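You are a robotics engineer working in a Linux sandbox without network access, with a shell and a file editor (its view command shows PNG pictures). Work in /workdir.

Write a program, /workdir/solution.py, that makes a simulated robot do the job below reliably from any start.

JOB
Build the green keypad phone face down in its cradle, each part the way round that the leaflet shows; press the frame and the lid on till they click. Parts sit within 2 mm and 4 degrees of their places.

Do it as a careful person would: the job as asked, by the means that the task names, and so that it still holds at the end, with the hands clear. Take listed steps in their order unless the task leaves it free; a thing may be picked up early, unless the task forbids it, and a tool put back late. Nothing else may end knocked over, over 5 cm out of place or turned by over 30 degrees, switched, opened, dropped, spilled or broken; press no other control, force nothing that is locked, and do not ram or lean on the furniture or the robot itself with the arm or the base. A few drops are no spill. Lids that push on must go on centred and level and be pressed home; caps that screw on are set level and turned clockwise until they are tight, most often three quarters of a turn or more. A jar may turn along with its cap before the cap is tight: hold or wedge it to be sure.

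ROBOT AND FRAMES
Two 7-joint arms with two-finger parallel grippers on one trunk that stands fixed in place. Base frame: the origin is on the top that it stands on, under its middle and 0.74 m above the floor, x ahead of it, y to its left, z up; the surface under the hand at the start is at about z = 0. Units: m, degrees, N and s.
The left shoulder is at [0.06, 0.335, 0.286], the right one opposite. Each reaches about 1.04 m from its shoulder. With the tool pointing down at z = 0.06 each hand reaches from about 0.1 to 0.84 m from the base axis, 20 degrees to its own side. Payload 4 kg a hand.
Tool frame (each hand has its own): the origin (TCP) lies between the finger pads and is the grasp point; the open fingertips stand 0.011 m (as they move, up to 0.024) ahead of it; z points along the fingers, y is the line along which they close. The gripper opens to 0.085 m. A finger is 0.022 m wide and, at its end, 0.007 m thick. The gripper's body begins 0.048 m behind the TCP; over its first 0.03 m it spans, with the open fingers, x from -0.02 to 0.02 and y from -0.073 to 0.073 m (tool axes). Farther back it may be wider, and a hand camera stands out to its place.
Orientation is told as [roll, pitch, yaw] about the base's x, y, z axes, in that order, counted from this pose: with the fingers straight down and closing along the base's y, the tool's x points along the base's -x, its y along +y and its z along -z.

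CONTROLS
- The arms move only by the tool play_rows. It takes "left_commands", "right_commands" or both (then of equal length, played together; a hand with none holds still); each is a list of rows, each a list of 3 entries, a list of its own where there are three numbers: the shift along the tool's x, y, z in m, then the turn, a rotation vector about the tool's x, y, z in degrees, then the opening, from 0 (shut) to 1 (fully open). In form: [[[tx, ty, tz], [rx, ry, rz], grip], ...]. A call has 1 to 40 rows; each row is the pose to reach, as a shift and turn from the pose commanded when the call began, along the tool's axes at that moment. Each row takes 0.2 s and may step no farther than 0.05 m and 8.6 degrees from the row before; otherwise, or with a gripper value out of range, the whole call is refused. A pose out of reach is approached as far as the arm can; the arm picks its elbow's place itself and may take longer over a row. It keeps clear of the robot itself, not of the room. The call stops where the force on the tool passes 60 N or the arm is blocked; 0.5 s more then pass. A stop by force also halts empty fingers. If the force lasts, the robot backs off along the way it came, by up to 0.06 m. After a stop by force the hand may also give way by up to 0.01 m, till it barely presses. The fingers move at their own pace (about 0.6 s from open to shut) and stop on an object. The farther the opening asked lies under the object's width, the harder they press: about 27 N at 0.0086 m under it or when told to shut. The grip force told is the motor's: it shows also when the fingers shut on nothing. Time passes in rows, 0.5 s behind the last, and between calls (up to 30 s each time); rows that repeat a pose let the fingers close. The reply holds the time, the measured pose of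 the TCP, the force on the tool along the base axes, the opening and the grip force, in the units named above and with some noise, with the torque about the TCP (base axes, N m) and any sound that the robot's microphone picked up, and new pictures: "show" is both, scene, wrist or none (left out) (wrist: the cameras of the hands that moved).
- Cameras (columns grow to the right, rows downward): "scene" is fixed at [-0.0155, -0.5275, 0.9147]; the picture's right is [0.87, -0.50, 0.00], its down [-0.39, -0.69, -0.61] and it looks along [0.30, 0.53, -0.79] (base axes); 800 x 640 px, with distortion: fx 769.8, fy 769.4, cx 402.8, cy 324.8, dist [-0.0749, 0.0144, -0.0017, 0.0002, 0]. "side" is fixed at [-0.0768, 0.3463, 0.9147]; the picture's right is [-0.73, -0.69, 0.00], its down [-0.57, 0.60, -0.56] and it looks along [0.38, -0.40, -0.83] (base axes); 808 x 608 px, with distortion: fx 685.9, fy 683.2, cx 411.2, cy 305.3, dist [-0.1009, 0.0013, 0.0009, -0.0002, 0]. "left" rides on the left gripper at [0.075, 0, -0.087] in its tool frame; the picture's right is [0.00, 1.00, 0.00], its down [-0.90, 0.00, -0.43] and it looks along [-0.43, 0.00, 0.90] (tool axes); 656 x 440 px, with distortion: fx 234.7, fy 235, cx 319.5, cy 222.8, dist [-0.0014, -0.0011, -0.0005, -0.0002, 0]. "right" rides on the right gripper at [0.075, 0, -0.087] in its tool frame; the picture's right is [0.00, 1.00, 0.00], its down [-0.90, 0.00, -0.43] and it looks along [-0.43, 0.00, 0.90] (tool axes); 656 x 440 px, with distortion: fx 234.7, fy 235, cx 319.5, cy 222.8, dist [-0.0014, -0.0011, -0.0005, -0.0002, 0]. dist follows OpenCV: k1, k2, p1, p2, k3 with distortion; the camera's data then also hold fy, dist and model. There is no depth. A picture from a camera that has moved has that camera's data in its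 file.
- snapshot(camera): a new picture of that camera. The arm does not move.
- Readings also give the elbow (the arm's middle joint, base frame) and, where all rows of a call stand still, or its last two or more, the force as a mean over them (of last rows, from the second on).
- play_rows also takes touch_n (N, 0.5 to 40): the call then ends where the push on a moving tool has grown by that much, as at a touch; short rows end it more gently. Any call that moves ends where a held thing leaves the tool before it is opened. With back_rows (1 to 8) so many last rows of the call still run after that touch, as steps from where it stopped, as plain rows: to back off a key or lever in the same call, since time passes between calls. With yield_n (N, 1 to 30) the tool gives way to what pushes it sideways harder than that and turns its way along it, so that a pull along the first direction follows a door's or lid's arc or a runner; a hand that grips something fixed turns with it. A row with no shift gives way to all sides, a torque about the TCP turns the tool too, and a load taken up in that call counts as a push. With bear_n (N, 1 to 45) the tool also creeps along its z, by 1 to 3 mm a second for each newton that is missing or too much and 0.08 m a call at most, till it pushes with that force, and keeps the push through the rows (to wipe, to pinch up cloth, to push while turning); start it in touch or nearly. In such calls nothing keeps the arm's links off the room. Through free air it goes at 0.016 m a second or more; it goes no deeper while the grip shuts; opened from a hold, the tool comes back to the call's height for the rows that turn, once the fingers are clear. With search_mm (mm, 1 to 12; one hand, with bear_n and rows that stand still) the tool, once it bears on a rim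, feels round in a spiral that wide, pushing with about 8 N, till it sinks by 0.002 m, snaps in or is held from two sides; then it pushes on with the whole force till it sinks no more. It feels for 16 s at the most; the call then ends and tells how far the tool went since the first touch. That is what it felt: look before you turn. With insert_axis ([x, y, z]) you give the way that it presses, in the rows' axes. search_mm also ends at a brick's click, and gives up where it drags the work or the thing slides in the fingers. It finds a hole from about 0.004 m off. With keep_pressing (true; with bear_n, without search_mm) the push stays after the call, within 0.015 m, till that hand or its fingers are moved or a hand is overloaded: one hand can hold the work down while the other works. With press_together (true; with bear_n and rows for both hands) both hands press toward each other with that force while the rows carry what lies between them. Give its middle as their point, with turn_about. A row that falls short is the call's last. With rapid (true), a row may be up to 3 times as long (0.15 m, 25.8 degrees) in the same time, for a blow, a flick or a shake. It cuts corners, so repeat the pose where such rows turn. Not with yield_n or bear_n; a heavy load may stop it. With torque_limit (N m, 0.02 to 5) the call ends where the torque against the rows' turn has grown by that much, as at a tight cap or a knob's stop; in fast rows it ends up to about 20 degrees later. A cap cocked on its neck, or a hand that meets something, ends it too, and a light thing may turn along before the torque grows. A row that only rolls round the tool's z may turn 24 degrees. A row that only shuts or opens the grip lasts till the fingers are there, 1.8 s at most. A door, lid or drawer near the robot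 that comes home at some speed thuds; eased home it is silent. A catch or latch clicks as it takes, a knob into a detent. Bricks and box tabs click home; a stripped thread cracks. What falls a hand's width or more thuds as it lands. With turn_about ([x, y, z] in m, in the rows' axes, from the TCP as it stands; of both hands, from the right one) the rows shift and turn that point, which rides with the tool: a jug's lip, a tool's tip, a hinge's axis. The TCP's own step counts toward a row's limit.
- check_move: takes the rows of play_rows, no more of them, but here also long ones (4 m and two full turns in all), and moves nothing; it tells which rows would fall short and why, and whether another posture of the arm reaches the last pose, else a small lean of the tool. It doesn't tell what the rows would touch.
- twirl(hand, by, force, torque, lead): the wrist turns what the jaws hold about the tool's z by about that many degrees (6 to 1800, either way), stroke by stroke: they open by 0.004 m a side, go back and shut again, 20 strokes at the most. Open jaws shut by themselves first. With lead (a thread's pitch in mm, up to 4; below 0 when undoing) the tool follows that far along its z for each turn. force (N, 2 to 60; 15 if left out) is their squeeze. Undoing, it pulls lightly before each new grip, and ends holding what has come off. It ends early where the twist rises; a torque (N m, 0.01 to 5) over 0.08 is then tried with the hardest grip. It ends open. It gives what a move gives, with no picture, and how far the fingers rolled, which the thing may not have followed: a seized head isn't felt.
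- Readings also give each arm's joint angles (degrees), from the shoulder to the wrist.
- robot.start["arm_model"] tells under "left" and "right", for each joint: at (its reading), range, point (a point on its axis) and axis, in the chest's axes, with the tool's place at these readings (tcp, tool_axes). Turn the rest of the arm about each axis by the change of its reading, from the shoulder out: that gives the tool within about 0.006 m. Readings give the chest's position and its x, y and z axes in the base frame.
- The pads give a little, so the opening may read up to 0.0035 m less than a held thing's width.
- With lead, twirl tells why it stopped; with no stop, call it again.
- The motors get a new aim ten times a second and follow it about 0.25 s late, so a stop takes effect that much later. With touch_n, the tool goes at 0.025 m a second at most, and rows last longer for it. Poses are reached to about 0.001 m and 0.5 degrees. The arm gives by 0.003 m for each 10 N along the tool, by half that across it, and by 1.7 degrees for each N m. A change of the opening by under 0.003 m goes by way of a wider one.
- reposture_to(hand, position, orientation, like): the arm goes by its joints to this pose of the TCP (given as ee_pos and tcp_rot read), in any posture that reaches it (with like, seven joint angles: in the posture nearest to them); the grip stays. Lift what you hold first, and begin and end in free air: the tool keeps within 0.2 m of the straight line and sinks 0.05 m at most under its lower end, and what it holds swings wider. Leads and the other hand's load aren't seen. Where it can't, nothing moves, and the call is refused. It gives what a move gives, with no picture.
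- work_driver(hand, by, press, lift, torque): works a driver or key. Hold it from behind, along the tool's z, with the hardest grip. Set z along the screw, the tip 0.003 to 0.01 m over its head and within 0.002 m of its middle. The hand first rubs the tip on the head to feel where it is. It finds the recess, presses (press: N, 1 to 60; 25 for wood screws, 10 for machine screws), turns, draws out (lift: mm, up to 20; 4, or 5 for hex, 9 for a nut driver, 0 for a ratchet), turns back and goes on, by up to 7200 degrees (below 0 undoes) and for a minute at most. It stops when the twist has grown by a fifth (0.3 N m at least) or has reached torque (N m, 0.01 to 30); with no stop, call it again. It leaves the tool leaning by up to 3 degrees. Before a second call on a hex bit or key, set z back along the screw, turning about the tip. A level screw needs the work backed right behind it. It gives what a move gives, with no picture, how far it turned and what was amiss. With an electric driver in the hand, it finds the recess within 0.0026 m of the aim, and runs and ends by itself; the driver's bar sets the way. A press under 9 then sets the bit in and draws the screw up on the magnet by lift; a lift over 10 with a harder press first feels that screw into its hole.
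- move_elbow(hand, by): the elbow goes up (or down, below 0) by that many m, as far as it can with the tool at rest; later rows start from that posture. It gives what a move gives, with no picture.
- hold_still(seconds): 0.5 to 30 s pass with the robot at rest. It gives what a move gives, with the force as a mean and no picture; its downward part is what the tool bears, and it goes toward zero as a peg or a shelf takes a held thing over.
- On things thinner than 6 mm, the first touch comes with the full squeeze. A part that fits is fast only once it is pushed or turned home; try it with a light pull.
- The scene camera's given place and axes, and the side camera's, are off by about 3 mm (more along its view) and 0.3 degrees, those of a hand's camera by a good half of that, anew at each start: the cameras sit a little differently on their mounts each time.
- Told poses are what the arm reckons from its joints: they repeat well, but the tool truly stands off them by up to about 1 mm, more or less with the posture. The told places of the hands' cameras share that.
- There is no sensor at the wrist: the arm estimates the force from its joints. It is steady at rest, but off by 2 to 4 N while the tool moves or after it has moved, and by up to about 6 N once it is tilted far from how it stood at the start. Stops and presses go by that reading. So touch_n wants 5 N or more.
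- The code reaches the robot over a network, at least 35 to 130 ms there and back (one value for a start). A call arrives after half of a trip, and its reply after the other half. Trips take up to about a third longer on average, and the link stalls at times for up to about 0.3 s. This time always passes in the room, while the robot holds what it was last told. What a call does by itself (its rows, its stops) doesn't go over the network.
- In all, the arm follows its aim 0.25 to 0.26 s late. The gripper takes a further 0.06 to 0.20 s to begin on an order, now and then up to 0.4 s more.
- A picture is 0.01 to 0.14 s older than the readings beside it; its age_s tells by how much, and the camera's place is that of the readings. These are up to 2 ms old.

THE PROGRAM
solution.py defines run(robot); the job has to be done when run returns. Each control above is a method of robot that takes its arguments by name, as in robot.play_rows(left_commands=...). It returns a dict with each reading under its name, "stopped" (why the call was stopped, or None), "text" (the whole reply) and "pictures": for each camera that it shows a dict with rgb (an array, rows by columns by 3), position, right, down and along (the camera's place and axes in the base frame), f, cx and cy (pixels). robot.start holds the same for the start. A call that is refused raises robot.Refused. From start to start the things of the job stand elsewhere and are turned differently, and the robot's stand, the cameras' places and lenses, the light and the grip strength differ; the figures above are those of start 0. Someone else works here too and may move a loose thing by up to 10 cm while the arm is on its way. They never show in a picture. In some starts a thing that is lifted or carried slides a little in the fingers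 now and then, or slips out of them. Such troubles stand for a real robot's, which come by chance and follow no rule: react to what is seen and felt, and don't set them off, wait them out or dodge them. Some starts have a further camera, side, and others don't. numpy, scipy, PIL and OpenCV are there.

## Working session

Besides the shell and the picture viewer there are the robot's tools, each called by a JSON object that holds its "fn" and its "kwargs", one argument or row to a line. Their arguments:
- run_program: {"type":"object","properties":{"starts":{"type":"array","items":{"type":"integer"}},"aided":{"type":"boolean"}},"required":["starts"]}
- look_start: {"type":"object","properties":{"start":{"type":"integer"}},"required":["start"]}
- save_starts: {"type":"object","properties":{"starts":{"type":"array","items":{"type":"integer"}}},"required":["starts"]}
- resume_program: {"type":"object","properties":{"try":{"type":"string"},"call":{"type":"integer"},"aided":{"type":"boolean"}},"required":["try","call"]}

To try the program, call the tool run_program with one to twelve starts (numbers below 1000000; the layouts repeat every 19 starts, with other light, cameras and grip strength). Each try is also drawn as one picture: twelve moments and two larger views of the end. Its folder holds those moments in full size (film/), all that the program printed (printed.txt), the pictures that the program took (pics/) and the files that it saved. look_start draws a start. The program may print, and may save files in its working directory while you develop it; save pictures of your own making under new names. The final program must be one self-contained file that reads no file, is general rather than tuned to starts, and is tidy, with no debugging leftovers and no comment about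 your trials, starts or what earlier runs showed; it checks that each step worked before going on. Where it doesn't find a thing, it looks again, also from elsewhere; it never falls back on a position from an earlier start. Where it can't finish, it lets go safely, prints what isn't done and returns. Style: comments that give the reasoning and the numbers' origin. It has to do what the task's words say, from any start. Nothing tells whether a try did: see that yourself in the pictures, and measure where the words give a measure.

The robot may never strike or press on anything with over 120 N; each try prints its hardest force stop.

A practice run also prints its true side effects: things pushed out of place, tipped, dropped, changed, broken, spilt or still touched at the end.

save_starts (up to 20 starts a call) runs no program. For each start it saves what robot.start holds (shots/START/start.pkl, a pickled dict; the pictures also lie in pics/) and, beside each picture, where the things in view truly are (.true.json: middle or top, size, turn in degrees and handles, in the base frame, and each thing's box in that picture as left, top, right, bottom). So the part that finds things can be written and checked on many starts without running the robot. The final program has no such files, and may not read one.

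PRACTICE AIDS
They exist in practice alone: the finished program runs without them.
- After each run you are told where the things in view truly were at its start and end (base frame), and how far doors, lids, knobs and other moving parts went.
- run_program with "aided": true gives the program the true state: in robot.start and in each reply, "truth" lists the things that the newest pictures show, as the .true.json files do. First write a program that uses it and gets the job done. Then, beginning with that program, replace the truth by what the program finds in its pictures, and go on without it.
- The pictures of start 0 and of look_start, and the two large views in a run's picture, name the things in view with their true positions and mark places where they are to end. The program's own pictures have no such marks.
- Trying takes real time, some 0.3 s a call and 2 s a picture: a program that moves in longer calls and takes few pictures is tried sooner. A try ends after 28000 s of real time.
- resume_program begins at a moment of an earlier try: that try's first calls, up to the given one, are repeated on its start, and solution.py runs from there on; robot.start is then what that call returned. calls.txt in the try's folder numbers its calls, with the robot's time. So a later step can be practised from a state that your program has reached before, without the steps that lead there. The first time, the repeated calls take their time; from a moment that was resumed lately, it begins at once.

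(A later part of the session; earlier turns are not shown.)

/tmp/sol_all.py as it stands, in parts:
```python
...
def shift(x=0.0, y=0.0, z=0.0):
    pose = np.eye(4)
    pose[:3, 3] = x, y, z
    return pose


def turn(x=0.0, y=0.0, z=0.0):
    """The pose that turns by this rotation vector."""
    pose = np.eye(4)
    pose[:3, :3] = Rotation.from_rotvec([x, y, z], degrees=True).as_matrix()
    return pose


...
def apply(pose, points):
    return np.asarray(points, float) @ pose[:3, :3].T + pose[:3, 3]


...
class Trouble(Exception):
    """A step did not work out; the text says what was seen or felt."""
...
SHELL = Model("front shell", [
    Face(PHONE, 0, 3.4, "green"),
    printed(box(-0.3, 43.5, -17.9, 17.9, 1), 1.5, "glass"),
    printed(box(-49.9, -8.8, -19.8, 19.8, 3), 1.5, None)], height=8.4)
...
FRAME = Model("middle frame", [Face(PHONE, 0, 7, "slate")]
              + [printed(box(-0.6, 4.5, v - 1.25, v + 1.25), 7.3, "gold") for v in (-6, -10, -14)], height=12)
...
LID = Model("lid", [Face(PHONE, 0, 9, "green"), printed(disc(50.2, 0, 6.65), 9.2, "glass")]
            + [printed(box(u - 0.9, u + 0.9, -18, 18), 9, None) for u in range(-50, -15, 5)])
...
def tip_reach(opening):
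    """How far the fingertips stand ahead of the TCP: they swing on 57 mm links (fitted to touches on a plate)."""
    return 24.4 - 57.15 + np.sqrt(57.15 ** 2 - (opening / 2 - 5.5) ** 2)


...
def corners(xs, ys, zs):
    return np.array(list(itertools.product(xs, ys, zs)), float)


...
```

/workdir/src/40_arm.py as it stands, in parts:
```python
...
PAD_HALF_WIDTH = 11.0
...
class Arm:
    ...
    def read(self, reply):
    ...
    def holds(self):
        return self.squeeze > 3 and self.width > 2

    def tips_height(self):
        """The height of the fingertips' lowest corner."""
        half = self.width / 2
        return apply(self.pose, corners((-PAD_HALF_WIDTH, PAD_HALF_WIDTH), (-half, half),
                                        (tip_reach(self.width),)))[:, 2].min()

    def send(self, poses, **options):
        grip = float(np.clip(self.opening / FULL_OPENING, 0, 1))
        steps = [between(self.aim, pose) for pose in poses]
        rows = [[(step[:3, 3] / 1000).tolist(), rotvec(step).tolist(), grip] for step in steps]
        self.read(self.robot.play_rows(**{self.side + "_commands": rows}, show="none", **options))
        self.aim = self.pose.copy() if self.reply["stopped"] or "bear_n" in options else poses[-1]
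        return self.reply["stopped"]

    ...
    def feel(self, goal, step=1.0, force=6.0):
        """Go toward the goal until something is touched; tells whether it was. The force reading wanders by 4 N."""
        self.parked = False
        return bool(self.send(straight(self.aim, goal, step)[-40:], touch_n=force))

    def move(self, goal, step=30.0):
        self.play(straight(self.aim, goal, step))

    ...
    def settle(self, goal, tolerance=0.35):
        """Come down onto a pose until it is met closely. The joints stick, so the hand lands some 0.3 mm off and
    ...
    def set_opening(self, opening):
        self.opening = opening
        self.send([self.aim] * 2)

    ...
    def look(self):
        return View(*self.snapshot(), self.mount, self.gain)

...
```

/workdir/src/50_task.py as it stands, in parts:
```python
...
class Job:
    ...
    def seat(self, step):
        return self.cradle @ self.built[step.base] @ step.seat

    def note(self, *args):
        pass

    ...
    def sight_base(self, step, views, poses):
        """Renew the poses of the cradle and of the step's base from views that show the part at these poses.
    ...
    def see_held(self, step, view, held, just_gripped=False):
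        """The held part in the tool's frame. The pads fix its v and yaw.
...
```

```bash
cd /workdir && cat src/40_arm.py
```

```text
# ------------------------------------------------------------------ the arms

DOWN = turn(y=180)               # the tool with its fingers straight down
PAD_HALF_WIDTH = 11.0
UPPER_ARM, FOREARM, WRIST_TO_TCP = 421.0, 314.0, 310.0   # distances between the joints of arm_model
SHOULDER = {"left": np.array([60.0, 335.0, 286.0]), "right": np.array([60.0, -335.0, 286.0])}
OUTWARD = {"left": 1.0, "right": -1.0}

# Balls (x, y, z, radius; tool frame) that cover fingers, knuckles, body, wrist and cameras.
HAND_BALLS = np.array([
    [0, 30, 5, 16], [0, -30, 5, 16], [0, 38, -22, 22], [0, -38, -22, 22], [0, 45, -60, 28], [0, -45, -60, 28],
    [0, 0, -95, 45], [0, 0, -145, 45], [0, 0, -200, 46], [0, 0, -255, 46], [0, 0, -310, 50],
    [78, 0, -98, 30], [55, 25, -170, 30], [55, -25, -170, 30], [-50, 0, -120, 28]], float)
# Capsules (end, end, radius) round the two arm bases and the trunk's foot, plate and pole.
ROBOT_BODY = [((60, 332, 0), (60, 332, 290), 52), ((60, -332, 0), (60, -332, 290), 52), ((0, 0, 0), (0, 0, 20), 52),
              ((-90, 0, 95), (50, 0, 95), 35), ((0, 0, 100), (-170, 0, 900), 20)]


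def posture(side, pose, swivel):
    """Span from shoulder to wrist, bend and twist of the wrist, and balls that cover hand and forearm.

    swivel is how far the elbow leans outward from its highest place."""
    wrist = apply(pose, [0, 0, -WRIST_TO_TCP])
    span = norm(wrist - SHOULDER[side])
    along = (wrist - SHOULDER[side]) / span
    foot = np.clip((UPPER_ARM ** 2 - FOREARM ** 2 + span ** 2) / (2 * span), 0, UPPER_ARM - 1)
    up = np.array([0, 0, 1.0]) - along * along[2]
    up /= norm(up)
    lean = np.radians(swivel)
    off_line = up * np.cos(lean) + np.cross(up, along) * OUTWARD[side] * np.sin(lean)
    elbow = SHOULDER[side] + foot * along + np.sqrt(UPPER_ARM ** 2 - foot ** 2) * off_line
    forearm = (wrist - elbow) / norm(wrist - elbow)
    tool_y, tool_z = pose[:3, 1], pose[:3, 2]
    hinge = np.cross(tool_z, forearm)
    bend = np.degrees(np.arctan2(norm(hinge), forearm @ tool_z))
    twist = np.degrees(np.arctan2(np.cross(hinge, tool_y) @ tool_z, hinge @ tool_y))
    centres = np.vstack([apply(pose, HAND_BALLS[:, :3]), np.linspace(elbow, wrist, 5)])
    return span, bend, twist, centres, np.r_[HAND_BALLS[:, 3], [48.0] * 5]


class Room:
    """What the arms must keep off: the robot's own body and the leaflet."""

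    def __init__(self):
        # The leaflet's foot is the line x = a + b y. Until it is seen it is taken to stand close.
        self.leaflet_foot = (450.0, 0.0)

    def clearance(self, centres, radii):
        gaps = []
        for start, end, radius in ROBOT_BODY:
            start, axis = np.array(start, float), np.subtract(end, start)
            share = np.clip((centres - start) @ axis / (axis @ axis), 0, 1)
            gaps.append(np.linalg.norm(centres - start - share[:, None] * axis, axis=1) - radius)
        # The leaflet's face leans back by 36 degrees.
        a, b = self.leaflet_foot
        gaps.append((a + b * centres[:, 1] - centres[:, 0]) * 0.81 + centres[:, 2] * 0.59)
        # Things on the table are up to 25 mm high; only the fingers (the first four balls) go down among them.
        gaps.append(np.r_[[np.inf] * 4, centres[4:, 2] - 20])
        return float((np.array(gaps) - radii).min())

    def margin(self, side, pose, swivels=(10, 30)):
        """The least spare (mm or degrees) to any limit of the arm or to an obstacle; below 0 the pose is barred."""
        best = -np.inf
        for swivel in swivels:
            span, bend, twist, centres, radii = posture(side, pose, swivel)
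            # The elbow's range of 2 to 145 degrees allows spans of 243 to 735 mm.
            best = max(best, min(span - 250, 724 - span, 2 * (110 - bend), 2 * (bend - 6), 2 * (165 - abs(twist)),
                                 self.clearance(centres, radii) - 5))
        return best


def straight(start, goal, step, turn_step=8.0, extra_turns=0):
    """Poses from start to goal: a straight line, the heading turning evenly (by extra full turns if asked)."""
    swing = wrap(heading(goal) - heading(start))
    rest = rotvec(between(turn(z=swing) @ start, goal))
    swing += 360 * extra_turns
    way = goal[:3, 3] - start[:3, 3]
    count = int(np.ceil(max(1, norm(way) / step, (abs(swing) + norm(rest)) / turn_step)))
    poses = []
    for share in np.arange(1, count + 1) / count:
        pose = turn(z=swing * share) @ start @ turn(*(rest * share))
        pose[:3, 3] = start[:3, 3] + way * share
        poses.append(pose)
    return poses


def arc(side, start, goal, extra_turns=0):
    """Like straight, but the wrist swings round the shoulder, so that it never comes nearer than at the ends."""
    def wrist_spot(pose):
        x, y, _ = apply(pose, [0, 0, -WRIST_TO_TCP]) - SHOULDER[side]
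        return complex(x, y)

    first, last = np.log(wrist_spot(start)), np.log(wrist_spot(goal))
    for step in (36.0, 28.0, 20.0, 12.0):
        poses = straight(start, goal, step, step * 2 / 9, extra_turns)
        for index, pose in enumerate(poses, 1):
            offset = np.exp(first + (last - first) * index / len(poses)) - wrist_spot(pose)
            pose[:2, 3] += offset.real, offset.imag
        if max(norm(b[:3, 3] - a[:3, 3]) for a, b in zip([start] + poses, poses)) < 45:   # a row may step 50 mm
            break
    return poses


def upright(pose):
    """The pose with the same wrist spot, heading and height whose fingers point straight down."""
    x, y, _ = apply(pose, [0, 0, -WRIST_TO_TCP])
    return shift(x, y, pose[2, 3]) @ turn(z=heading(pose)) @ DOWN


class Arm:
    def __init__(self, robot, side, room):
        self.robot, self.side, self.room = robot, side, room
        self.mount, self.gain = TOLD_MOUNT, None  # the camera's true place and its colour balance, once measured
        self.parked = False
        self.opening = FULL_OPENING               # as asked
        self.heard = ""
        self.read(robot.start)
        self.aim = self.pose.copy()               # the commanded pose, from which rows count

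    def read(self, reply):
        roll, pitch, yaw = reply[self.side + "_tcp_rot"]
        place = shift(*np.multiply(reply[self.side + "_ee_pos"], 1000))
        self.pose = place @ turn(z=yaw) @ turn(y=pitch) @ turn(x=roll) @ DOWN
        self.width = reply[self.side + "_gripper_width"] * 1000
        self.squeeze = reply[self.side + "_finger_force"]
        self.force = np.array(reply[self.side + "_force"])
        self.joints = reply[self.side + "_joint angles"]
        self.heard += str(reply.get("heard") or "")
        self.reply = reply

    def holds(self):
        return self.squeeze > 3 and self.width > 2

    def tips_height(self):
        """The height of the fingertips' lowest corner."""
        half = self.width / 2
        return apply(self.pose, corners((-PAD_HALF_WIDTH, PAD_HALF_WIDTH), (-half, half),
                                        (tip_reach(self.width),)))[:, 2].min()

    def send(self, poses, **options):
        grip = float(np.clip(self.opening / FULL_OPENING, 0, 1))
        steps = [between(self.aim, pose) for pose in poses]
        rows = [[(step[:3, 3] / 1000).tolist(), rotvec(step).tolist(), grip] for step in steps]
        self.read(self.robot.play_rows(**{self.side + "_commands": rows}, show="none", **options))
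        self.aim = self.pose.copy() if self.reply["stopped"] or "bear_n" in options else poses[-1]
        return self.reply["stopped"]

    def misses(self, distance, angle):
        miss = between(self.aim, self.pose)
        return norm(miss[:3, 3]) > distance or norm(rotvec(miss)) > angle

    def play(self, poses):
        """Go through the poses in free air."""
        self.parked = False
        # 18 rows keep a call's turn under 180 degrees, where a rotation vector would flip.
        for first in range(0, len(poses), 18):
            stopped = self.send(poses[first:first + 18])
            if stopped or self.misses(20, 6):
                break
        if not stopped and self.misses(1.3, 0.8):   # after a fast swing the arm may still be catching up
            stopped = self.send([self.aim] * 2)
        if not stopped and self.misses(1.3, 0.8) and not self.misses(20, 6):
            # Rows are relative, so an aim that was taken from a reading drifts off on a long way.
            self.aim = self.pose.copy()
            stopped = self.send(straight(self.aim, poses[-1], 10) + poses[-1:])
        if stopped or self.misses(4, 2.5):
            self.aim = self.pose.copy()
            raise Trouble(f"the {self.side} hand did not get to its pose ({stopped or 'the arm fell short'})")

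    def feel(self, goal, step=1.0, force=6.0):
        """Go toward the goal until something is touched; tells whether it was. The force reading wanders by 4 N."""
        self.parked = False
        return bool(self.send(straight(self.aim, goal, step)[-40:], touch_n=force))

    def move(self, goal, step=30.0):
        self.play(straight(self.aim, goal, step))

    def rise(self, height, step=10.0):
        self.move(shift(z=height) @ self.aim, step)

    def settle(self, goal, tolerance=0.35):
        """Come down onto a pose until it is met closely. The joints stick, so the hand lands some 0.3 mm off and
        ignores small corrections: it has to lift and land anew."""
        for _ in range(5):
            over = shift(z=3) @ goal
            self.play(straight(self.aim, over, 10) + [over, goal, goal])
            miss = self.pose[:3, 3] - goal[:3, 3]
            if norm(miss * (1, 1, 0.7)) < tolerance:
                return
            self.aim = shift(*miss / 2) @ self.aim   # part of a miss comes back each time

    def set_opening(self, opening):
        self.opening = opening
        self.send([self.aim] * 2)

    def route(self, goal, height):
        """The clearest of a few ways to the goal that cross at this height (of the TCP) or above it."""
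        def raised(pose, z):
            return shift(z=max(0.0, z - pose[2, 3])) @ pose

        def at_hub(pose):   # open space in front of the trunk, where the hand can turn
            return shift(320.0, 30.0 * OUTWARD[self.side], pose[2, 3]) @ turn(z=heading(pose)) @ DOWN

        best, best_margin = None, -np.inf
        twist = self.joints[6] * OUTWARD[self.side]
        enough = min(self.room.margin(self.side, self.aim) - 3, self.room.margin(self.side, goal) - 3, 10)
        for level, detour in itertools.product((height, max(height, 170.0)), range(3)):
            outward, homeward = [self.aim, raised(self.aim, level)], [raised(goal, level), goal]
            if detour >= 1:
                outward, homeward = outward + [upright(outward[-1])], [upright(homeward[0])] + homeward
            if detour == 2:
                outward, homeward = outward + [at_hub(outward[-1])], [at_hub(homeward[0])] + homeward
            stops = outward + homeward
            ways = []
            for extra in (0, 1, -1):
                poses = [pose for index, (a, b) in enumerate(zip(stops, stops[1:])) if not np.allclose(a, b)
                         for pose in arc(self.side, a, b, extra * (index == len(outward) - 1))] or [goal]
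                twists = np.unwrap([twist] + [posture(self.side, pose, 20)[2] for pose in poses], period=360)
                ways.append((abs(twists[-1]), poses))
            # The last joint cannot pass +-175 degrees, so only one sense of turning ends inside its range.
            poses = min(ways, key=lambda way: way[0])[1]
            margin = min(self.room.margin(self.side, pose) for pose in poses)
            if margin > best_margin:
                best, best_margin = poses, margin
            if margin >= enough:
                break
        return best

    def travel(self, goal, height):
        self.play(self.route(goal, height))

    def park(self):
        """Swing out to the side with the elbow up, which leaves the whole table to the other arm."""
        if self.parked:
            return
        outward = OUTWARD[self.side]
        self.travel(shift(150, 720 * outward, 200) @ turn(z=180 + 77 * outward) @ DOWN, 150)
        if self.joints[1] < 0:   # with the shoulder bent over backward its first joint would soon meet its end
            self.aim = self.pose.copy()
            self.read(self.robot.reposture_to(hand=self.side, position=self.reply[self.side + "_ee_pos"],
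                                              orientation=self.reply[self.side + "_tcp_rot"],
                                              like=[-77, 20, 0, 104, 0, 57, 0]))
        self.read(self.robot.move_elbow(hand=self.side, by=0.3))
        self.parked = True

    def snapshot(self):
        """A picture with the pose and the opening that it was taken at."""
        return self.robot.snapshot(camera=self.side)["pictures"][self.side], self.pose, self.width

    def look(self):
        return View(*self.snapshot(), self.mount, self.gain)

    def calibrate(self, snapshots):
        """Colour balance and mount of the camera, from pictures of the mat with the fingers wide open."""
        self.gain = colour_gain([picture for picture, _, _ in snapshots])
        self.mount = find_mount([View(*snapshot, TOLD_MOUNT, self.gain) for snapshot in snapshots])
```

```bash
cd /workdir && sed -n 1,330p src/50_task.py
```

```text
# ------------------------------------------------------------------ the leaflet's steps

# base: what the part sits in; seat: where, in the base's frame; rim: how far the guides round the seat stand over it;
# tips: the height of the fingertips over the part's underside; spots: where along u it may be gripped, best first;
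# symmetry: the turn after which it looks and fits the same (0: round); pad: a flat spot (u, z) to press on.
Step = collections.namedtuple("Step", "part base seat rim tips spots symmetry pad")
STEPS = [
    Step(SHELL, CRADLE, shift(), 4.0, 1.0, (0, 15, -15), 360, (22, 1.5)),
    Step(EARPIECE, SHELL, shift(55, 0, 1.5) @ turn(z=90), 3.0, 0.8, (0,), 180, (0, 3)),
    Step(DISPLAY, SHELL, shift(21.7, 0, 1.5), 3.0, 0.8, (0,), 360, (0, 3)),
    Step(KEYPAD, SHELL, shift(-29.3, 0, 1.5), 3.0, 0.8, (0,), 360, (0, 3)),
    Step(LOGIC_BOARD, SHELL, shift(0, 0, 4.5), 4.0, -1.2, (0, 15, -15), 360, (10, 5)),
    Step(FRAME, SHELL, shift(0, 0, 4.5), 4.0, 2.0, (0, 18, -18), 360, (-12, 7)),
    Step(MOTOR, FRAME, shift(26, -15, 7), 2.0, 2.6, (0,), 180, (0, 6)),
    Step(CAMERA, FRAME, shift(50, 0, 7), 2.0, 2.6, (0,), 90, (0, 6)),
    Step(LOUDSPEAKER, FRAME, shift(26, 8, 7), 2.0, 2.6, (0,), 0, (0, 6)),
    Step(BATTERY, FRAME, shift(-22.3, 0, 7), 3.0, 2.0, (0,), 360, (0, 6)),
    Step(LID, FRAME, shift(0, 0, 7), 7.0, 3.0, (0, 18, -18), 360, (0, 9))]
CLICKING = (FRAME, LID)

CRADLE_LEVEL, STAND_LEVEL, STAND_HEIGHT = 12.0, 15.0, 7.0   # a part's stand is 7 mm high, on a board of 8 mm
LEVELS = (0.0, 8.0, 15.0, 22.0)                             # mat, board, stand or cradle, the phone's frame
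LOOK_HEIGHT = 35.0    # over a grip, for the close pictures
CARRY_HEIGHT = 44.0   # of fingertips and load: the finished phone, the tallest thing on the way, is 33 mm high
FAIR_MISFIT, FAIR_SUPPORT = 0.4, 0.55

# turned: by how much the part's frame is turned within its symmetry; hold: the tool in that frame.
Grip = collections.namedtuple("Grip", "arm turned spot hold")


def level(pose, z=None):
    """The pose laid flat, at its own height or another."""
    return shift(pose[0, 3], pose[1, 3], pose[2, 3] if z is None else z) @ turn(z=heading(pose))


def tilt(pose):
    return np.degrees(np.arccos(min(abs(pose[2, 2]), 1.0)))


def holding(step, spot, lean, flip):
    """The tool in a part's frame: closing across v, leaning about that line, its camera toward +u or -u."""
    tool = turn(y=lean) @ turn(z=flip) @ DOWN
    # A leaning pad touches the part in a triangle at its lower corner; the triangle's middle goes to the spot.
    lower, reach = -np.sign(round(tool[2, 0], 6)), tip_reach(step.part.width)
    inset = (step.part.body.top - step.tips) / (3 * abs(np.tan(np.radians(lean))) + 1e-6)
    contact, corner = apply(tool, [(lower * max(PAD_HALF_WIDTH - inset, 0), 0, reach),
                                   (lower * PAD_HALF_WIDTH, 0, reach)])
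    return shift(spot - contact[0], 0, step.tips - corner[2]) @ tool


def angles_for(step, span=360):
    span = min(span, step.symmetry)
    return np.arange(-span / 2, span / 2 + 0.1, 7.5 if step.part.small else 4)


def spread(step, u, v, z, lean, yaw):
    """A spread for fit. A small part's lean does not show in a picture, nor a round one's yaw."""
    lean = min(lean, 0.3) if step.part.small else lean
    return u, v, z, lean, lean, yaw if step.symmetry else 0.01


def covers(model, pose, points, margin):
    local = apply(np.linalg.inv(pose), points)
    return (abs(local[..., 0]) < model.length / 2 + margin) & (abs(local[..., 1]) < model.width / 2 + margin)


class Job:
    def __init__(self, robot):
        self.room = Room()
        self.arms = {side: Arm(robot, side, self.room) for side in OUTWARD}
        self.arm = None                          # the one at work; the other is parked
        self.cradle = None                       # as last seen
        self.built = {CRADLE: np.eye(4)}         # what is in place, in the cradle's frame
        self.lying = {}                          # the loose parts, as last seen
        self.mistaken = collections.defaultdict(list)   # spots where a close look showed something else
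        self.failed_grips = collections.Counter()

    def use(self, arm):
        for other in self.arms.values():
            if other is not arm:
                other.park()
        self.arm = arm

    def seat(self, step):
        return self.cradle @ self.built[step.base] @ step.seat

    def note(self, *args):
        pass

    # ---- finding

    def sweep(self, arm, offset):
        """Pictures of this arm's half of the table, 130 mm apart so that each spot is clear of the fingers in one.
        The hand is rolled toward the trunk to take in the space beside it."""
        self.use(arm)
        outward, snapshots = OUTWARD[arm.side], []
        arm.opening = FULL_OPENING
        for y in {"left": (360, 230, 100), "right": (-480, -350, -220, -90)}[arm.side]:
            arm.travel(shift(340, y - offset * outward, 125) @ turn(y=10) @ turn(z=90 * outward) @ DOWN, 125)
            snapshots.append(arm.snapshot())
        if arm.gain is None:
            arm.calibrate(snapshots)
        return [View(*snapshot, arm.mount, arm.gain) for snapshot in snapshots]

    def survey(self, offset=0.0, levels=None):
        """Look over the table and note where the cradle, the leaflet and the loose parts are."""
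        arms = sorted(self.arms.values(), key=lambda arm: (arm is not self.arm, arm.side == "left"))
        views = [view for arm in arms for view in self.sweep(arm, offset)]
        if self.cradle is None:
            misfit, cradle = search(CRADLE, views, shift(300, 0, CRADLE_LEVEL), 240, np.arange(-180, 180, 4), 3.0)
            if misfit > FAIR_MISFIT:
                raise Trouble("the cradle is not to be seen")
            self.cradle = cradle
            self.room.leaflet_foot = find_leaflet(views, cradle)[1:]
        self.lying = {}
        # Large parts first: they are the surer finds, and their details must not pass for small parts.
        for step in sorted(STEPS, key=lambda step: (step.part is LID, -step.part.length)):
            part = step.part
            if part in self.built:
                continue
            heights = levels or [3.0 if part in CLICKING else STAND_LEVEL]
            misfit, pose = min((search(part, group, shift(270, y, z), reach, angles_for(step),
                                       1.25 if part.small else 2.5, self.free_for(part))
                                for group, y, reach in [([view], view.camera[1, 3], 260) for view in views]
                                + [(views, -60, 480)] * (not part.small) for z in heights), key=lambda find: find[0])
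            self.note("survey", part, [], pose, misfit, 0)
            if misfit < FAIR_MISFIT:
                self.lying[part] = pose

    def free_for(self, part):
        """Where this part can be: before the leaflet, short of the neighbouring workplaces, not within another part."""
        def allowed(points):
            x, y = points[..., 0], points[..., 1]
            a, b = self.room.leaflet_foot
            free = (0 < x) & (x < a + b * y) & (-600 < y - self.cradle[1, 3]) & (y - self.cradle[1, 3] < 420)
            for other, pose in self.lying.items():
                if other is not part:
                    free &= ~covers(other, pose, points, 0)
            for pose in self.mistaken[part]:
                free &= ~covers(part, pose, points, 2)
            return free
        return allowed

    def measure(self, step, views, guess, reach, span):
        """The part's pose in close views, or None if it is not there."""
        part = step.part
        misfit, pose = min((search(part, views, level(guess, z), reach, angles_for(step, span),
                                   0.7 if part.small else 1.5, self.free_for(part)) for z in range(0, 28, 4)),
                           key=lambda find: find[0])
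        pose, support = fit(part.edges, views, pose, spread(step, 5, 5, 5, 4, 5), rough=4 if part.small else 8)
        self.note("measure", part, views, pose, misfit, support)
        return pose if misfit < FAIR_MISFIT and support > FAIR_SUPPORT else None

    def sight_base(self, step, views, poses):
        """Renew the poses of the cradle and of the step's base from views that show the part at these poses.

        The arm's reckoning is off by a millimetre or two, differently in each posture; that drops out when seat and
        part are taken from the same pictures."""
        def clear_of(parts):
            things = [(part, self.cradle @ self.built[part]) for part in parts]
            return [view.without((step.part, pose), *things) for view, pose in zip(views, poses)]

        order = list(self.built)
        clear, known = clear_of(order[1:]), level(self.cradle, CRADLE_LEVEL)
        pose, support = fit(CRADLE.edges, clear, self.cradle, (4, 4, 2, 0.25, 0.25, 2), known, rough=7)
        if support < 0.75:
            start = search(CRADLE, clear, known, 12, np.arange(-4, 5), 1.0)[1]
            pose, support = fit(CRADLE.edges, clear, start, (4, 4, 2, 0.25, 0.25, 2), known, rough=7)
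        self.note("cradle", CRADLE, clear, pose, 0, support)
        if support < 0.6:
            raise Trouble("the cradle does not show clearly")
        self.cradle = pose
        if step.base is not CRADLE:   # the phone has some play in the cradle
            clear = clear_of(order[order.index(step.base) + 1:])
            pose, support = fit(step.base.edges, clear, self.cradle @ self.built[step.base],
                                (0.4, 0.4, 0.01, 0.01, 0.01, 0.3), rough=3)
            self.note("base", step.base, clear, pose, 0, support)
            if support > 0.7:
                self.built[step.base] = between(self.cradle, pose)

    # ---- picking

    def plan(self, step, pose, goal):
        """The best grip that an arm can take at the part's pose and bring to the goal, or None."""
        plans = []
        for turned in np.arange(0, 360, step.symmetry or 30):
            start = pose @ turn(z=turned)
            for arm, spot, flip in itertools.product(self.arms.values(), step.spots, (180, 0)):
                for lean in (0, 10, -10, 20, -20, 30, -30, 40, -40):
                    hold = holding(step, spot, lean, flip)
                    margin = min(self.room.margin(arm.side, shift(z=z) @ place @ hold)
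                                 for place in (start, goal) for z in (0, LOOK_HEIGHT))
                    if margin > 0:
                        # Upright fingers hold best, and the camera sees best from the upper side of a lean.
                        cost = (abs(lean) * (2 if step.part.height < 6.5 else 1) + 15 * (hold[2, 0] < -0.1)
                                + abs(spot) / 2 + 3 * (flip == 0) + 3 * max(0, 12 - margin)
                                + 4 * (arm is not self.arm) + abs(wrap(heading(start) - heading(goal))) / 10
                                + 25 * self.failed_grips[self.grip_key(step, start, spot)])
                        plans.append((cost, Grip(arm, turned, spot, hold)))
                    if margin > 12 and lean == 0:
                        break
        return min(plans, key=lambda plan: plan[0])[1] if plans else None

    @staticmethod
    def grip_key(step, pose, spot):
        """What tells grips apart that put the fingers down in different places."""
        return step.part, spot, round(heading(pose) / 30) % 6

    def look_round(self, step):
        """Search for a part that has left the fingers, below the hand and where it came from."""
        arm = self.arm
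        arm.opening = FULL_OPENING
        arm.rise(max(0.0, 110 - arm.aim[2, 3]), 30)
        view = arm.look()
        pose = self.measure(step, [view], level(view.tool), 140, 360)
        if pose is not None:
            self.lying[step.part] = pose

    def approach(self, step):
        """Bring a hand over the part and measure it from two sides; returns the grip and the part's pose."""
        part, surveys = step.part, 0
        for _ in range(8):
            if part not in self.lying and surveys < 3:
                self.survey(65.0 * (surveys % 2), LEVELS)
                surveys += 1
            if part not in self.lying:
                continue
            grip = self.plan(step, self.lying[part], self.seat(step))
            if grip is None:
                raise Trouble(f"neither arm can take the {part.name} where it lies")
            arm, guess = grip.arm, self.lying[part] @ turn(z=grip.turned)
            self.use(arm)
            arm.opening = FULL_OPENING
            over = shift(z=LOOK_HEIGHT) @ guess @ grip.hold
            beside = max((over @ shift(y=y) for y in (50, -50)), key=lambda pose: self.room.margin(arm.side, pose))
            views = []
            for stop in (beside, over):
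                arm.travel(stop, CARRY_HEIGHT + 25 if stop is beside else 0)
                views.append(arm.look())
            pose = self.measure(step, views, guess, 16, 45)
            if pose is None:   # someone may have moved it by up to 100 mm
                pose = self.measure(step, views[1:], guess, 110, 360)
                if pose is None:
                    self.mistaken[part].append(self.lying.pop(part))
                    continue
            elif norm(between(guess, pose)[:2, 3]) < 10 and abs(wrap(heading(pose) - heading(guess))) < 15:
                self.lying[part] = pose
                return grip, pose
            self.lying[part] = pose
        raise Trouble(f"the {part.name} is not to be found")

    def see_held(self, step, view, held, just_gripped=False):
        """The held part in the tool's frame. The pads fix its v and yaw.

        The camera rides along, so a shift along the pads and one along the fingers look much alike. Closing may lift
        a part by a millimetre or two and does not shift it; later on, a larger change has to be a slide."""
        part, start = step.part, view.tool @ held
        u, z = (0.3, 1.5) if just_gripped else (0.6, 0.5)
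        pitch = 0.3 if part.small else 2.0
        pose, support = fit(part.edges, [view], start, (u, 0.4, z, 0.3 if part.small else 2.0, pitch, 0.3))
        if support < FAIR_SUPPORT or abs(between(start, pose)[2, 3]) > 2.5:
            misfit, pose = search(part, [view], start, 12, [0], 0.7)
            pose, support = fit(part.edges, [view], pose, (3, 0.4, 0.5, 0.3, pitch, 0.3))
        self.note("held", part, [view], pose, 0, support)
        # Between the fingers a small part may lie in shade too deep to show its edges.
        return between(view.tool, pose) if support > FAIR_SUPPORT else held

    def pick(self, step):
        """Take the part up; returns its pose in the tool's frame."""
        part = step.part
        grip, pose = self.approach(step)
        arm = grip.arm
        self.failed_grips[self.grip_key(step, pose, grip.spot)] += 1
        arm.opening = part.width + 8
        arm.move(shift(z=part.height + 4 - step.tips) @ pose @ grip.hold, 12)
        view = arm.look()
        pose, support = fit(part.edges, [view], pose, spread(step, 2, 2, 0.3, 0.3, 1), rough=3)
        self.note("last", part, [view], pose, 0, support)
        if support < FAIR_SUPPORT:
            raise Trouble(f"the {part.name} is no longer under the hand")
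        # Two pictures give the height to 1 mm, a touch of the ground beside the part to 0.3 mm.
        arm.feel(shift(z=-STAND_HEIGHT - 7 - step.tips) @ pose @ grip.hold, 1.5)
        ground = arm.tips_height()
        depth = (pose @ shift(grip.spot))[2, 3] - ground
        self.note("ground", part, [], pose, depth, 0)
        if covers(SHELL, self.cradle, pose[:3, 3], 0):
            ground = max(ground, self.seat(step)[2, 3])
        elif tilt(pose) < 2.5:
            for height in (0, STAND_HEIGHT):
                if abs(depth - height) < 3:
                    pose = fit(part.edges, [view], shift(z=height - depth) @ pose, spread(step, 2, 2, 0.01, 0.3, 1))[0]
                    depth = height
        if depth < 0.7 - part.body.top:
            raise Trouble(f"the fingers met something on the way down to the {part.name}")
        goal = shift(z=max(0, ground + 0.5 - step.tips - (pose @ shift(grip.spot))[2, 3])) @ pose @ grip.hold
        arm.settle(goal, 0.45)
        # 4 mm under the width squeezes with about 12 N: enough to square the part up, and gentle on thin ones.
        arm.set_opening(part.width - 4)
        self.note("closed", part, [], pose, arm.width, arm.squeeze)
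        if abs(arm.width - part.width) > 1.5 or not arm.holds():
            raise Trouble(f"the fingers closed to {arm.width:.1f} mm on the {part.name}")
        self.failed_grips[self.grip_key(step, pose, grip.spot)] -= 1
        # Closing centres the part and squares it to the pads; its height and its place along the pads stay.
        x, _, z = between(arm.pose, pose)[:3, 3]
        held = np.linalg.inv(grip.hold)
        held[:3, 3] = x, 0, z
        del self.lying[part]
        arm.rise(12, 4)
        return self.see_held(step, arm.look(), held, just_gripped=True)

    # ---- placing

    def place(self, step, held):
        part, arm = step.part, self.arm
        lowest = max(tip_reach(part.width), held[2, 3])
        arm.travel(shift(z=step.rim + 10) @ self.seat(step) @ np.linalg.inv(held), CARRY_HEIGHT + lowest)
        for height, move in ((step.rim + 3, arm.move), (step.rim + 0.8, arm.settle)):
            if not arm.holds():
                raise Trouble(f"the {part.name} has left the fingers")
            view = arm.look()
            held = self.see_held(step, view, held)
            self.sight_base(step, [view], [view.tool @ held])
            goal = self.seat(step) @ np.linalg.inv(held)
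            move(shift(z=height) @ goal)
        # The arm gives 0.3 mm a newton, so the aim has to go 2 mm past a contact for it to be felt.
        self.note("over", part, [], arm.pose @ held, 0, 0)
        arm.feel(shift(z=-5) @ goal)
        miss = arm.pose[:3, 3] - goal[:3, 3]
```

```bash
cd /workdir && sed -n 331,800p src/50_task.py; cat dev/hook.py
```

```text
        self.note("down", part, [], arm.pose @ held, miss[2], 0)
        # Thin parts sink below the shell's wall, on which the fingers land first: they fall the last 2 mm, and the
        # hand, which a touch pushes aside, has to stand true for that.
        if miss[2] > 1.5 and norm(miss[:2]) > 0.4:
            arm.settle(shift(z=miss[2] + 0.3) @ goal)
            self.note("down", part, [], arm.pose @ held, arm.pose[2, 3] - goal[2, 3], 1)
        arm.set_opening(part.width + 2.5)
        arm.rise(part.height + 3, 3)

    def inspect(self, step):
        """How the part lies relative to its seat, from a slanting view and one from nearly above."""
        part, arm = step.part, self.arm
        arm.opening = FULL_OPENING
        slanting = shift(z=max(0.0, self.seat(step)[2, 3] + part.height + 28 - arm.aim[2, 3])) @ arm.aim
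        above = max((level(slanting) @ shift(x, y) @ between(level(slanting), slanting)
                     for x, y in ((55, 0), (0, 50), (0, -50))), key=lambda pose: min(self.room.margin(arm.side, pose), 5))
        views = []
        for stop in (slanting, above):
            arm.move(stop)
            views.append(arm.look())
        self.sight_base(step, views, [self.seat(step)] * 2)
        seat = self.seat(step)
        pose, support = fit(part.edges, views, seat, spread(step, 3, 3, 2, 2, 5))
        if support < 0.75:
            misfit, start = search(part, views, shift(z=step.rim) @ seat, 12, angles_for(step, 30), 0.7)
            pose, support = max((pose, support), fit(part.edges, views, start, spread(step, 3, 3, 2, 4, 5)),
                                key=lambda found: found[1])
        self.note("seated", part, views, pose, 0, support)
        if support < FAIR_SUPPORT:
            raise Trouble(f"the {part.name} is not to be seen at its place")
        return between(seat, pose)

    def touch_top(self, step, offset):
        """Put the shut fingertips on a part that lies at this offset from its seat; returns their pose there."""
        arm, (u, z) = self.arm, step.pad
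        top = level(self.seat(step) @ offset @ shift(u, 0, z))
        tool = shift(*top[:3, 3]) @ turn(z=heading(arm.aim)) @ DOWN @ shift(z=-tip_reach(0))
        arm.opening = 0.0
        arm.move(shift(z=max(8.0, arm.aim[2, 3] - tool[2, 3])) @ tool)
        arm.move(shift(z=4) @ tool, 10)
        if not arm.feel(shift(z=-6) @ tool):
            raise Trouble(f"the fingertips did not meet the {step.part.name}")
        self.note("touch", step.part, [], arm.pose, arm.pose[2, 3] - tool[2, 3], offset[2, 3])
        return arm.pose

    def slide(self, step, offset, path):
        """Drag a part along a path (shifts in the base frame) with the fingertips."""
        start = shift(z=-1.3) @ self.touch_top(step, offset)   # 1.3 mm past the touch press with about 4 N
        self.arm.send([start] + [shift(*point) @ start for point in path])
        self.note("slid", step.part, [], self.arm.pose, self.arm.force[2], self.arm.pose[2, 3] - start[2, 3])
        self.arm.aim = self.arm.pose.copy()
        self.arm.rise(10, 4)

    def nudge(self, step, offset):
        """Slide a part that rests on its guides to its seat and once round it. As it drops in, the push fades."""
        back = -(self.seat(step)[:3, :3] @ offset[:3, 3])[:2]
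        circle = 1.2 * np.array([(np.cos(angle), np.sin(angle)) for angle in np.radians(np.arange(0, 361, 45))])
        self.slide(step, offset, [back / 2, back, *(back + circle), back])

    def press(self, step, offset):
        """Press the part on until it has clicked; it may have done so under the touch that set it down."""
        arm = self.arm
        self.touch_top(step, offset)
        for force in (15, 30, 44):
            arm.send([arm.aim] * 8, bear_n=force)
            self.note("press", step.part, [], arm.pose, force, "snap" in arm.heard)
            if "snap" in arm.heard:
                break
        arm.rise(10, 4)
        return "snap" in arm.heard

    def make_sure(self, step):
        """See that the part that was set down is home, and help it there if it is only just off."""
        part = step.part
        for nudges in range(3):
            offset = self.inspect(step)
            off, yaw = norm(offset[:2, 3]), abs(heading(offset))
            if part in CLICKING and (off < 1.5 and yaw < 1.5 or "snap" in self.arm.heard):
                if self.press(step, offset):
                    offset = self.inspect(step)
                    break
            elif off < 1.4 and yaw < 3.5 and offset[2, 3] < 0.8 and tilt(offset) < 1.3:
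                break
            if off > 5 or yaw > 8 or nudges == 2:
                self.lying[part] = self.seat(step) @ offset
                raise Trouble(f"the {part.name} did not go home")
            self.nudge(step, offset)
        self.built[part] = self.built[step.base] @ step.seat @ level(offset, 0)

    def let_go(self):
        """Set down what the hand may hold, right where it is, and lift the hand clear."""
        arm = self.arm
        arm.aim = arm.pose.copy()
        if arm.holds():
            arm.feel(shift(z=-arm.tips_height() - 3) @ arm.aim, 4.5)
        arm.set_opening(min(arm.width + 6, FULL_OPENING))
        arm.rise(max(0.0, CARRY_HEIGHT - arm.tips_height()))

    def install(self, step):
        for attempt in range(6):
            try:
                if attempt and step.part not in self.lying:
                    self.look_round(step)
                held = self.pick(step)
                self.arm.heard = ""
                self.place(step, held)
                return self.make_sure(step)
            except Trouble as trouble:
                print(f"Trying again: {trouble}.")
                self.note("trouble", step.part, [], self.arm.pose, 0, 0)
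                self.let_go()
        raise Trouble(f"the {step.part.name} could not be put in")

    def assemble(self):
        self.survey()
        for step in STEPS:
            self.install(step)
        self.arm.rise(60, 30)


def run(robot):
    job = Job(robot)
    try:
        job.assemble()
    except Trouble as trouble:
        print("Not done:", trouble)


# ---- development logging
import pickle, time, traceback
np.set_printoptions(precision=2, suppress=True, linewidth=200)
_N={'front shell':SHELL,'earpiece':EARPIECE,'small display':DISPLAY,'rubber keypad':KEYPAD,'logic board':LOGIC_BOARD,'middle frame':FRAME,'vibration motor':MOTOR,'square camera':CAMERA,'round loudspeaker':LOUDSPEAKER,'slim battery':BATTERY,'battery lid':LID}
_L=[]; _T={}; _V=[]
class _R:
    def __init__(s,r): s._r=r; s.start=r.start; s.Refused=r.Refused; s.n=0; s.t=0
    def __getattr__(s,k):
        f=getattr(s._r,k)
        def g(**kw):
            r=f(**kw); s.n+=1
            for t in r.get('truth',[]) or []: _T[t['name']]=dict(t,call=s.n)
            s.t=r.get('t',s.t)
            if k!='snapshot': _L.append(dict(kind='call',n=s.n,f=k,kw=kw,reply={a:b for a,b in r.items() if a not in('pictures','truth')},truth={t['name']:(t['centre'],t['yaw'],t.get('tilt'),t['foot_top_z']) for t in r.get('truth',[]) or [] if t['name'] in _N}))
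            return r
        return g
_vi=View.__init__
def _init(self,*a):
    _vi(self,*a); self.id=len(_V); _V.append(a+(dict(_T),))
View.__init__=_init
def _note(job,tag,part,views,pose,a,b):
    arm=job.arm
    _L.append(dict(kind='note',tag=tag,part=part.name,views=[v.id for v in views],pose=np.copy(pose),a=a,b=b,n=_rob.n,t=_rob.t,truth=dict(_T),side=arm.side,tool=arm.pose.copy(),aim=arm.aim.copy(),cradle=None if job.cradle is None else job.cradle.copy(),built={k.name:v.copy() for k,v in job.built.items()},lying={k.name:v.copy() for k,v in job.lying.items()},force=arm.force,width=arm.width))
Job.note=_note
_run=run
def run(robot):
    global _rob
    _rob=_R(robot)
    for t in robot.start.get('truth',[]) or []: _T[t['name']]=t
    try: _run(_rob)
    except Exception: print(traceback.format_exc()[-900:])
    print('calls',_rob.n,'t',_rob.t)
    pickle.dump((_L,_V),open('log.pkl','wb'))
```

```bash
cd /workdir && python - <<'EOF'
import re
p='src/50_task.py'; s=open(p).read()
def rep(a,b,cnt=1):
    global s
    assert s.count(a)>=1,a
    s=s.replace(a,b)
rep("turn(z=90), 3.0, 0.8,","turn(z=90), 3.0, 0.3,")
rep("shift(21.7, 0, 1.5), 3.0, 0.8","shift(21.5, 0, 1.5), 3.0, 0.3")
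rep("shift(-29.3, 0, 1.5), 3.0, 0.8","shift(-29.9, 0, 1.5), 3.0, 0.3")
rep("shift(0, 0, 4.5), 4.0, -1.2","shift(-0.2, 0, 4.5), 4.0, -2.2")
rep("shift(26, -15, 7), 2.0, 2.6","shift(26.1, -15, 7), 2.0, 2.4")
rep("shift(50, 0, 7), 2.0, 2.6","shift(49.8, 0, 7), 2.0, 2.4")
rep("shift(26, 8, 7), 2.0, 2.6","shift(26, 8, 7), 2.0, 2.4")
rep("shift(-22.3, 0, 7)","shift(-22.2, 0, 7)")
rep("""        # 4 mm under the width squeezes with about 12 N: enough to square the part up, and gentle on thin ones.
        arm.set_opening(part.width - 4)
""","""        # Fingers that shut in one go flick a light part up when one of them meets it first. So they first push it to
        # the middle without clamping it; 3 mm under its width then squeeze with about 10 N.
        arm.set_opening(part.width + 1.2)
        arm.set_opening(part.width - 3)
""")
a=s.index("        # The arm gives 0.3 mm a newton, so the aim has to go")
b=s.index("        arm.set_opening(part.width + 2.5)")
s=s[:a]+"""        self.note("over", part, [], arm.pose @ held, 0, 0)
        # Thin parts sink below the shell's wall. Fingers that open on that wall would drag the shell out of the
        # cradle, so they stay 0.8 mm over it and the part falls the last 3 mm into its guides.
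        fall = (self.cradle[2, 3] + SHELL_WALL + 0.8 - tips_height(goal, part.width)) * (step.base is SHELL)
        if fall <= 0:
            arm.feel(shift(z=-5) @ goal)   # the arm gives 0.3 mm a newton, so a touch is felt 2 mm past the contact
        elif fall < height:
            arm.settle(shift(z=fall) @ goal)
        self.note("down", part, [], arm.pose @ held, arm.pose[2, 3] - goal[2, 3], fall)
"""+s[b:]
rep("""        for height, move in ((step.rim + 3, arm.move), (step.rim + 0.8, arm.settle)):
            if not arm.holds():
                raise Trouble(f"the {part.name} has left the fingers")
            view = arm.look()
            held = self.see_held(step, view, held)
            self.sight_base(step, [view], [view.tool @ held])
            goal = self.seat(step) @ np.linalg.inv(held)
            move(shift(z=height) @ goal)
        self.note("over", part, [], arm.pose @ held, 0, 0)
        # Thin parts sink below the shell's wall. Fingers that open on that wall would drag the shell out of the
        # cradle, so they stay 0.8 mm over it and the part falls the last 3 mm into its guides.
        fall = (self.cradle[2, 3] + SHELL_WALL + 0.8 - tips_height(goal, part.width)) * (step.base is SHELL)
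        if fall <= 0:
            arm.feel(shift(z=-5) @ goal)   # the arm gives 0.3 mm a newton, so a touch is felt 2 mm past the contact
        elif fall < height:
            arm.settle(shift(z=fall) @ goal)
""","""        for again in (True, False):
            if not arm.holds():
                raise Trouble(f"the {part.name} has left the fingers")
            view = arm.look()
            held = self.see_held(step, view, held)
            self.sight_base(step, [view], [view.tool @ held])
            goal = self.seat(step) @ np.linalg.inv(held)
            if again:
                arm.move(shift(z=step.rim + 3) @ goal)
        # Thin parts sink below the shell's wall. Fingers that open on that wall would drag the shell out of the
        # cradle, so they stay 0.8 mm over it and the part falls the last 3 mm into its guides.
        fall = (self.cradle[2, 3] + SHELL_WALL + 0.8 - tips_height(goal, part.width)) * (step.base is SHELL)
        arm.settle(shift(z=fall if fall > 0 else step.rim + 0.8) @ goal)
        self.note("over", part, [], arm.pose @ held, 0, 0)
        if fall <= 0:
            arm.feel(shift(z=-5) @ goal)   # the arm gives 0.3 mm a newton, so a touch is felt 2 mm past the contact
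""")
rep("CLICKING = (FRAME, LID)\n","CLICKING = (FRAME, LID)\nSHELL_WALL = 4.5\n")
rep("arm.tips_height()","tips_height(arm.pose, arm.width)")
open(p,'w').write(s)

p='src/40_arm.py'; s=open(p).read()
a=s.index("    def tips_height(self):"); b=s.index("    def send(self")
s=s[:a]+s[b:]
rep("def posture(side, pose, swivel):",'''def tips_height(pose, opening):
    """The height of the fingertips' lowest corner."""
    tips = corners((-PAD_HALF_WIDTH, PAD_HALF_WIDTH), (-opening / 2, opening / 2), (tip_reach(opening),))
    return apply(pose, tips)[:, 2].min()


def posture(side, pose, swivel):''')
open(p,'w').write(s)
EOF
./mk.sh; cat dev/rep.py; cat dev/c1.py; cat dev/m2.py; cat dev/lib.py; ls runs | tail -5
```

```text
1204 solution.py
from lib import *
np.set_printoptions(formatter={'float':lambda x:'%.1f'%x})
BY={m.name:n for n,m in MODELS.items()}
def load(run):
    return pickle.load(open(glob.glob('/workdir/runs/%s*/log.pkl'%run)[0],'rb'))
def tp(t): return shift(*np.array(t['centre'][:2])*1000,t['foot_top_z'][0]*1000)@turn(z=t['yaw']+(0 if t['name']=='earpiece' else 90))
def view(V,i): return View(*V[i][:5])
if __name__=='__main__':
  for run in sys.argv[1].split(','):
    L,V=load(run); print('==',run)
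    for e in L:
        if e['kind']=='note' and (len(sys.argv)<3 or any(a in e['part'] or a==e['tag'] for a in sys.argv[2:])):
            n=BY.get(e['part']); t=e['truth'].get(n); s=''
            if t: T=tp(t); st=next(x for x in STEPS if x.part.name==e['part']); sy=st.symmetry or 1; T=T@turn(z=sy*round(wrap(heading(e['pose'])-heading(T))/sy)); s='%s z %d-%d t%s'%(d6(T,e['pose']),round(t['foot_top_z'][0]*1000),round(t['foot_top_z'][1]*1000),t.get('tilt'))
            else: s=np.r_[e['pose'][:3,3],rotvec(e['pose'])]
            if e['tag']=='held': s+=' in tool %s'%between(e['tool'],e['pose'])[:3,3]
            if e['tag'] in('over','down','seated'):
                st=next(x for x in STEPS if x.part.name==e['part']); s+=' seat %s'%d6(e['cradle']@e['built'][st.base.name]@st.seat,e['pose'])
            print(e['n'],e['side'][0],'%-7s'%e['tag'],e['part'][-6:],'%.2f %.2f'%(e['a'],e['b']),s)
        elif e['kind']=='call' and len(sys.argv)<3 and (e['reply']['stopped'] and 'touch_n' not in e['kw'] or 'heard' in e['reply']): print(e['n'],'   stop:',str(e['reply']['stopped'])[:80],e['reply'].get('heard'))
from rep import *
L,V=load(sys.argv[1]); a,b=int(sys.argv[2]),int(sys.argv[3])
for e in L:
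    if a<=e['n']<=b:
        if e['kind']=='call':
            r=e['reply']; sd='left' if 'left_commands' in e['kw'] or e['kw'].get('hand')=='left' else 'right'
            rows=e['kw'].get(sd+'_commands',[])
            print(e['n'],e['f'][:4],sd[0],len(rows),'t%.1f'%r['t'],np.array(r[sd+'_ee_pos'])*1000,np.array(r[sd+'_tcp_rot']),'F',np.array(r[sd+'_force']),'w%.1f/%.1f'%(r[sd+'_gripper_width']*1000,rows[-1][2]*85 if rows else -1),r[sd+'_finger_force'],str(r['stopped'] or '')[:60],r.get('heard',''))
        else:
            t=e['truth'].get(BY.get(e['part']))
            print('    ',e['tag'],e['pose'][:3,3],'%.1f'%heading(e['pose']),t and (t['centre'],t['yaw'],t['tilt'],t['foot_top_z']))
from rep import *
# usage: run:call[:tag] ...   draws the notes' views
ims=[]
for a in sys.argv[1:]:
    r,n,*tag=a.split(':'); L,V=load(r)
    for e in L:
        if e['kind']=='note' and e['n']==int(n) and (not tag or e['tag']==tag[0]):
            m=CRADLE if e['part']=='cradle' else MODELS[BY[e['part']]]
            for i in e['views']: ims.append(draw(view(V,i),[(m,e['pose'])],int(__import__("os").environ.get("S",400)),'%s %s %s %.2f'%(r[-7:],n,e['tag'],e['b'])))
sheet(ims,'out/a.png',min(3,len(ims)))
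import sys,glob,pickle,time
sys.path.insert(0,'/workdir/dev')
src=''.join(open(f).read() for f in sorted(glob.glob('/workdir/src/*.py')))
open('/tmp/sol_all.py','w').write(src)
exec(compile(src,'/tmp/sol_all.py','exec'))
from data import logs
np.set_printoptions(precision=2,suppress=True,linewidth=200)
MODELS={'front shell':SHELL,'earpiece':EARPIECE,'small display':DISPLAY,'rubber keypad':KEYPAD,'logic board':LOGIC_BOARD,'middle frame':FRAME,'vibration motor':MOTOR,'square camera':CAMERA,'round loudspeaker':LOUDSPEAKER,'slim battery':BATTERY,'battery lid':LID}
def tpose(t): return shift(*(np.array(t['centre'])*1000-[0,0,t['size'][2]*500]))@turn(z=t['yaw']+90) if t['foot_top_z'][0]!=0.015 else shift(*np.array(t['centre'][:2])*1000,15)@turn(z=t['yaw']+90)
def d6(a,b): d=between(a,b); return np.r_[d[:3,3],rotvec(d)]
def mkviews(log,mounts=True):
    g={s:colour_gain([l['pic'] for l in log if l['side']==s and l['tag'].startswith('survey')]) for s in ('left','right')}
    M={s:find_mount([View(l['pic'],l['pose'],l['w'],TOLD_MOUNT,g[s]) for l in log if l['side']==s and l['tag'].startswith('survey')]) if mounts else TOLD_MOUNT for s in g}
    for l in log: l['view']=View(l['pic'],l['pose'],l['w'],M[l['side']],g[l['side']]); l['mount']=M[l['side']]
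    return log
def save(fn,im): cv2.imwrite(fn,np.ascontiguousarray(im[:,:,::-1]))
def sheet(ims,fn,c=4):
    H=max(i.shape[0] for i in ims); W=max(i.shape[1] for i in ims)
    ims=[np.pad(i,((0,H-i.shape[0]),(0,W-i.shape[1]),(0,0))) for i in ims]
    while len(ims)%c: ims.append(np.zeros_like(ims[0]))
    save(fn,np.vstack([np.hstack(ims[i:i+c]) for i in range(0,len(ims),c)]))
def draw(view,things,size=400,label='',centre=None,half=None):
    m,p=things[0]; px=view.project(apply(p,np.vstack([m.edges.top,m.edges.low])))
    px=np.clip(px,0,[656,440])
    c=(px.min(0)+px.max(0))/2 if centre is None else np.array(centre); h=half or np.ptp(px,axis=0).max()/2+10; k=size/(2*h)
    M=np.array([[k,0,size/2-k*c[0]],[0,k,size/2-k*c[1]]])
    im=np.clip(255*(np.clip(view.image,0,255)/255)**0.75,0,255).astype(np.uint8)
    im=cv2.warpAffine(im,M,(size,size),flags=cv2.INTER_CUBIC)
    hid=cv2.warpAffine(view.hidden,M,(size,size),flags=cv2.INTER_NEAREST); im[cv2.morphologyEx(hid,cv2.MORPH_GRADIENT,np.ones((2,2),np.uint8))>0]=(255,0,255)
    for m,p in things:
        P,N,F,W,_=match_edges(m.edges,p,view,2); q=view.project(apply(p,P))
        for a,f,w,n in zip(q,F,W,N):
            ok=w>0.1 and abs((a-f)@n)<0.8
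            cv2.circle(im,tuple(np.round((M[:,:2]@a+M[:,2])*16).astype(int)),14,(0,255,0) if ok else (255,0,0),-1,cv2.LINE_AA,4)
    cv2.putText(im,label,(3,14),0,0.45,(255,255,0),1,cv2.LINE_AA)
    return im
015_start9
016_start8
016_start9
017_start8
017_start9
```

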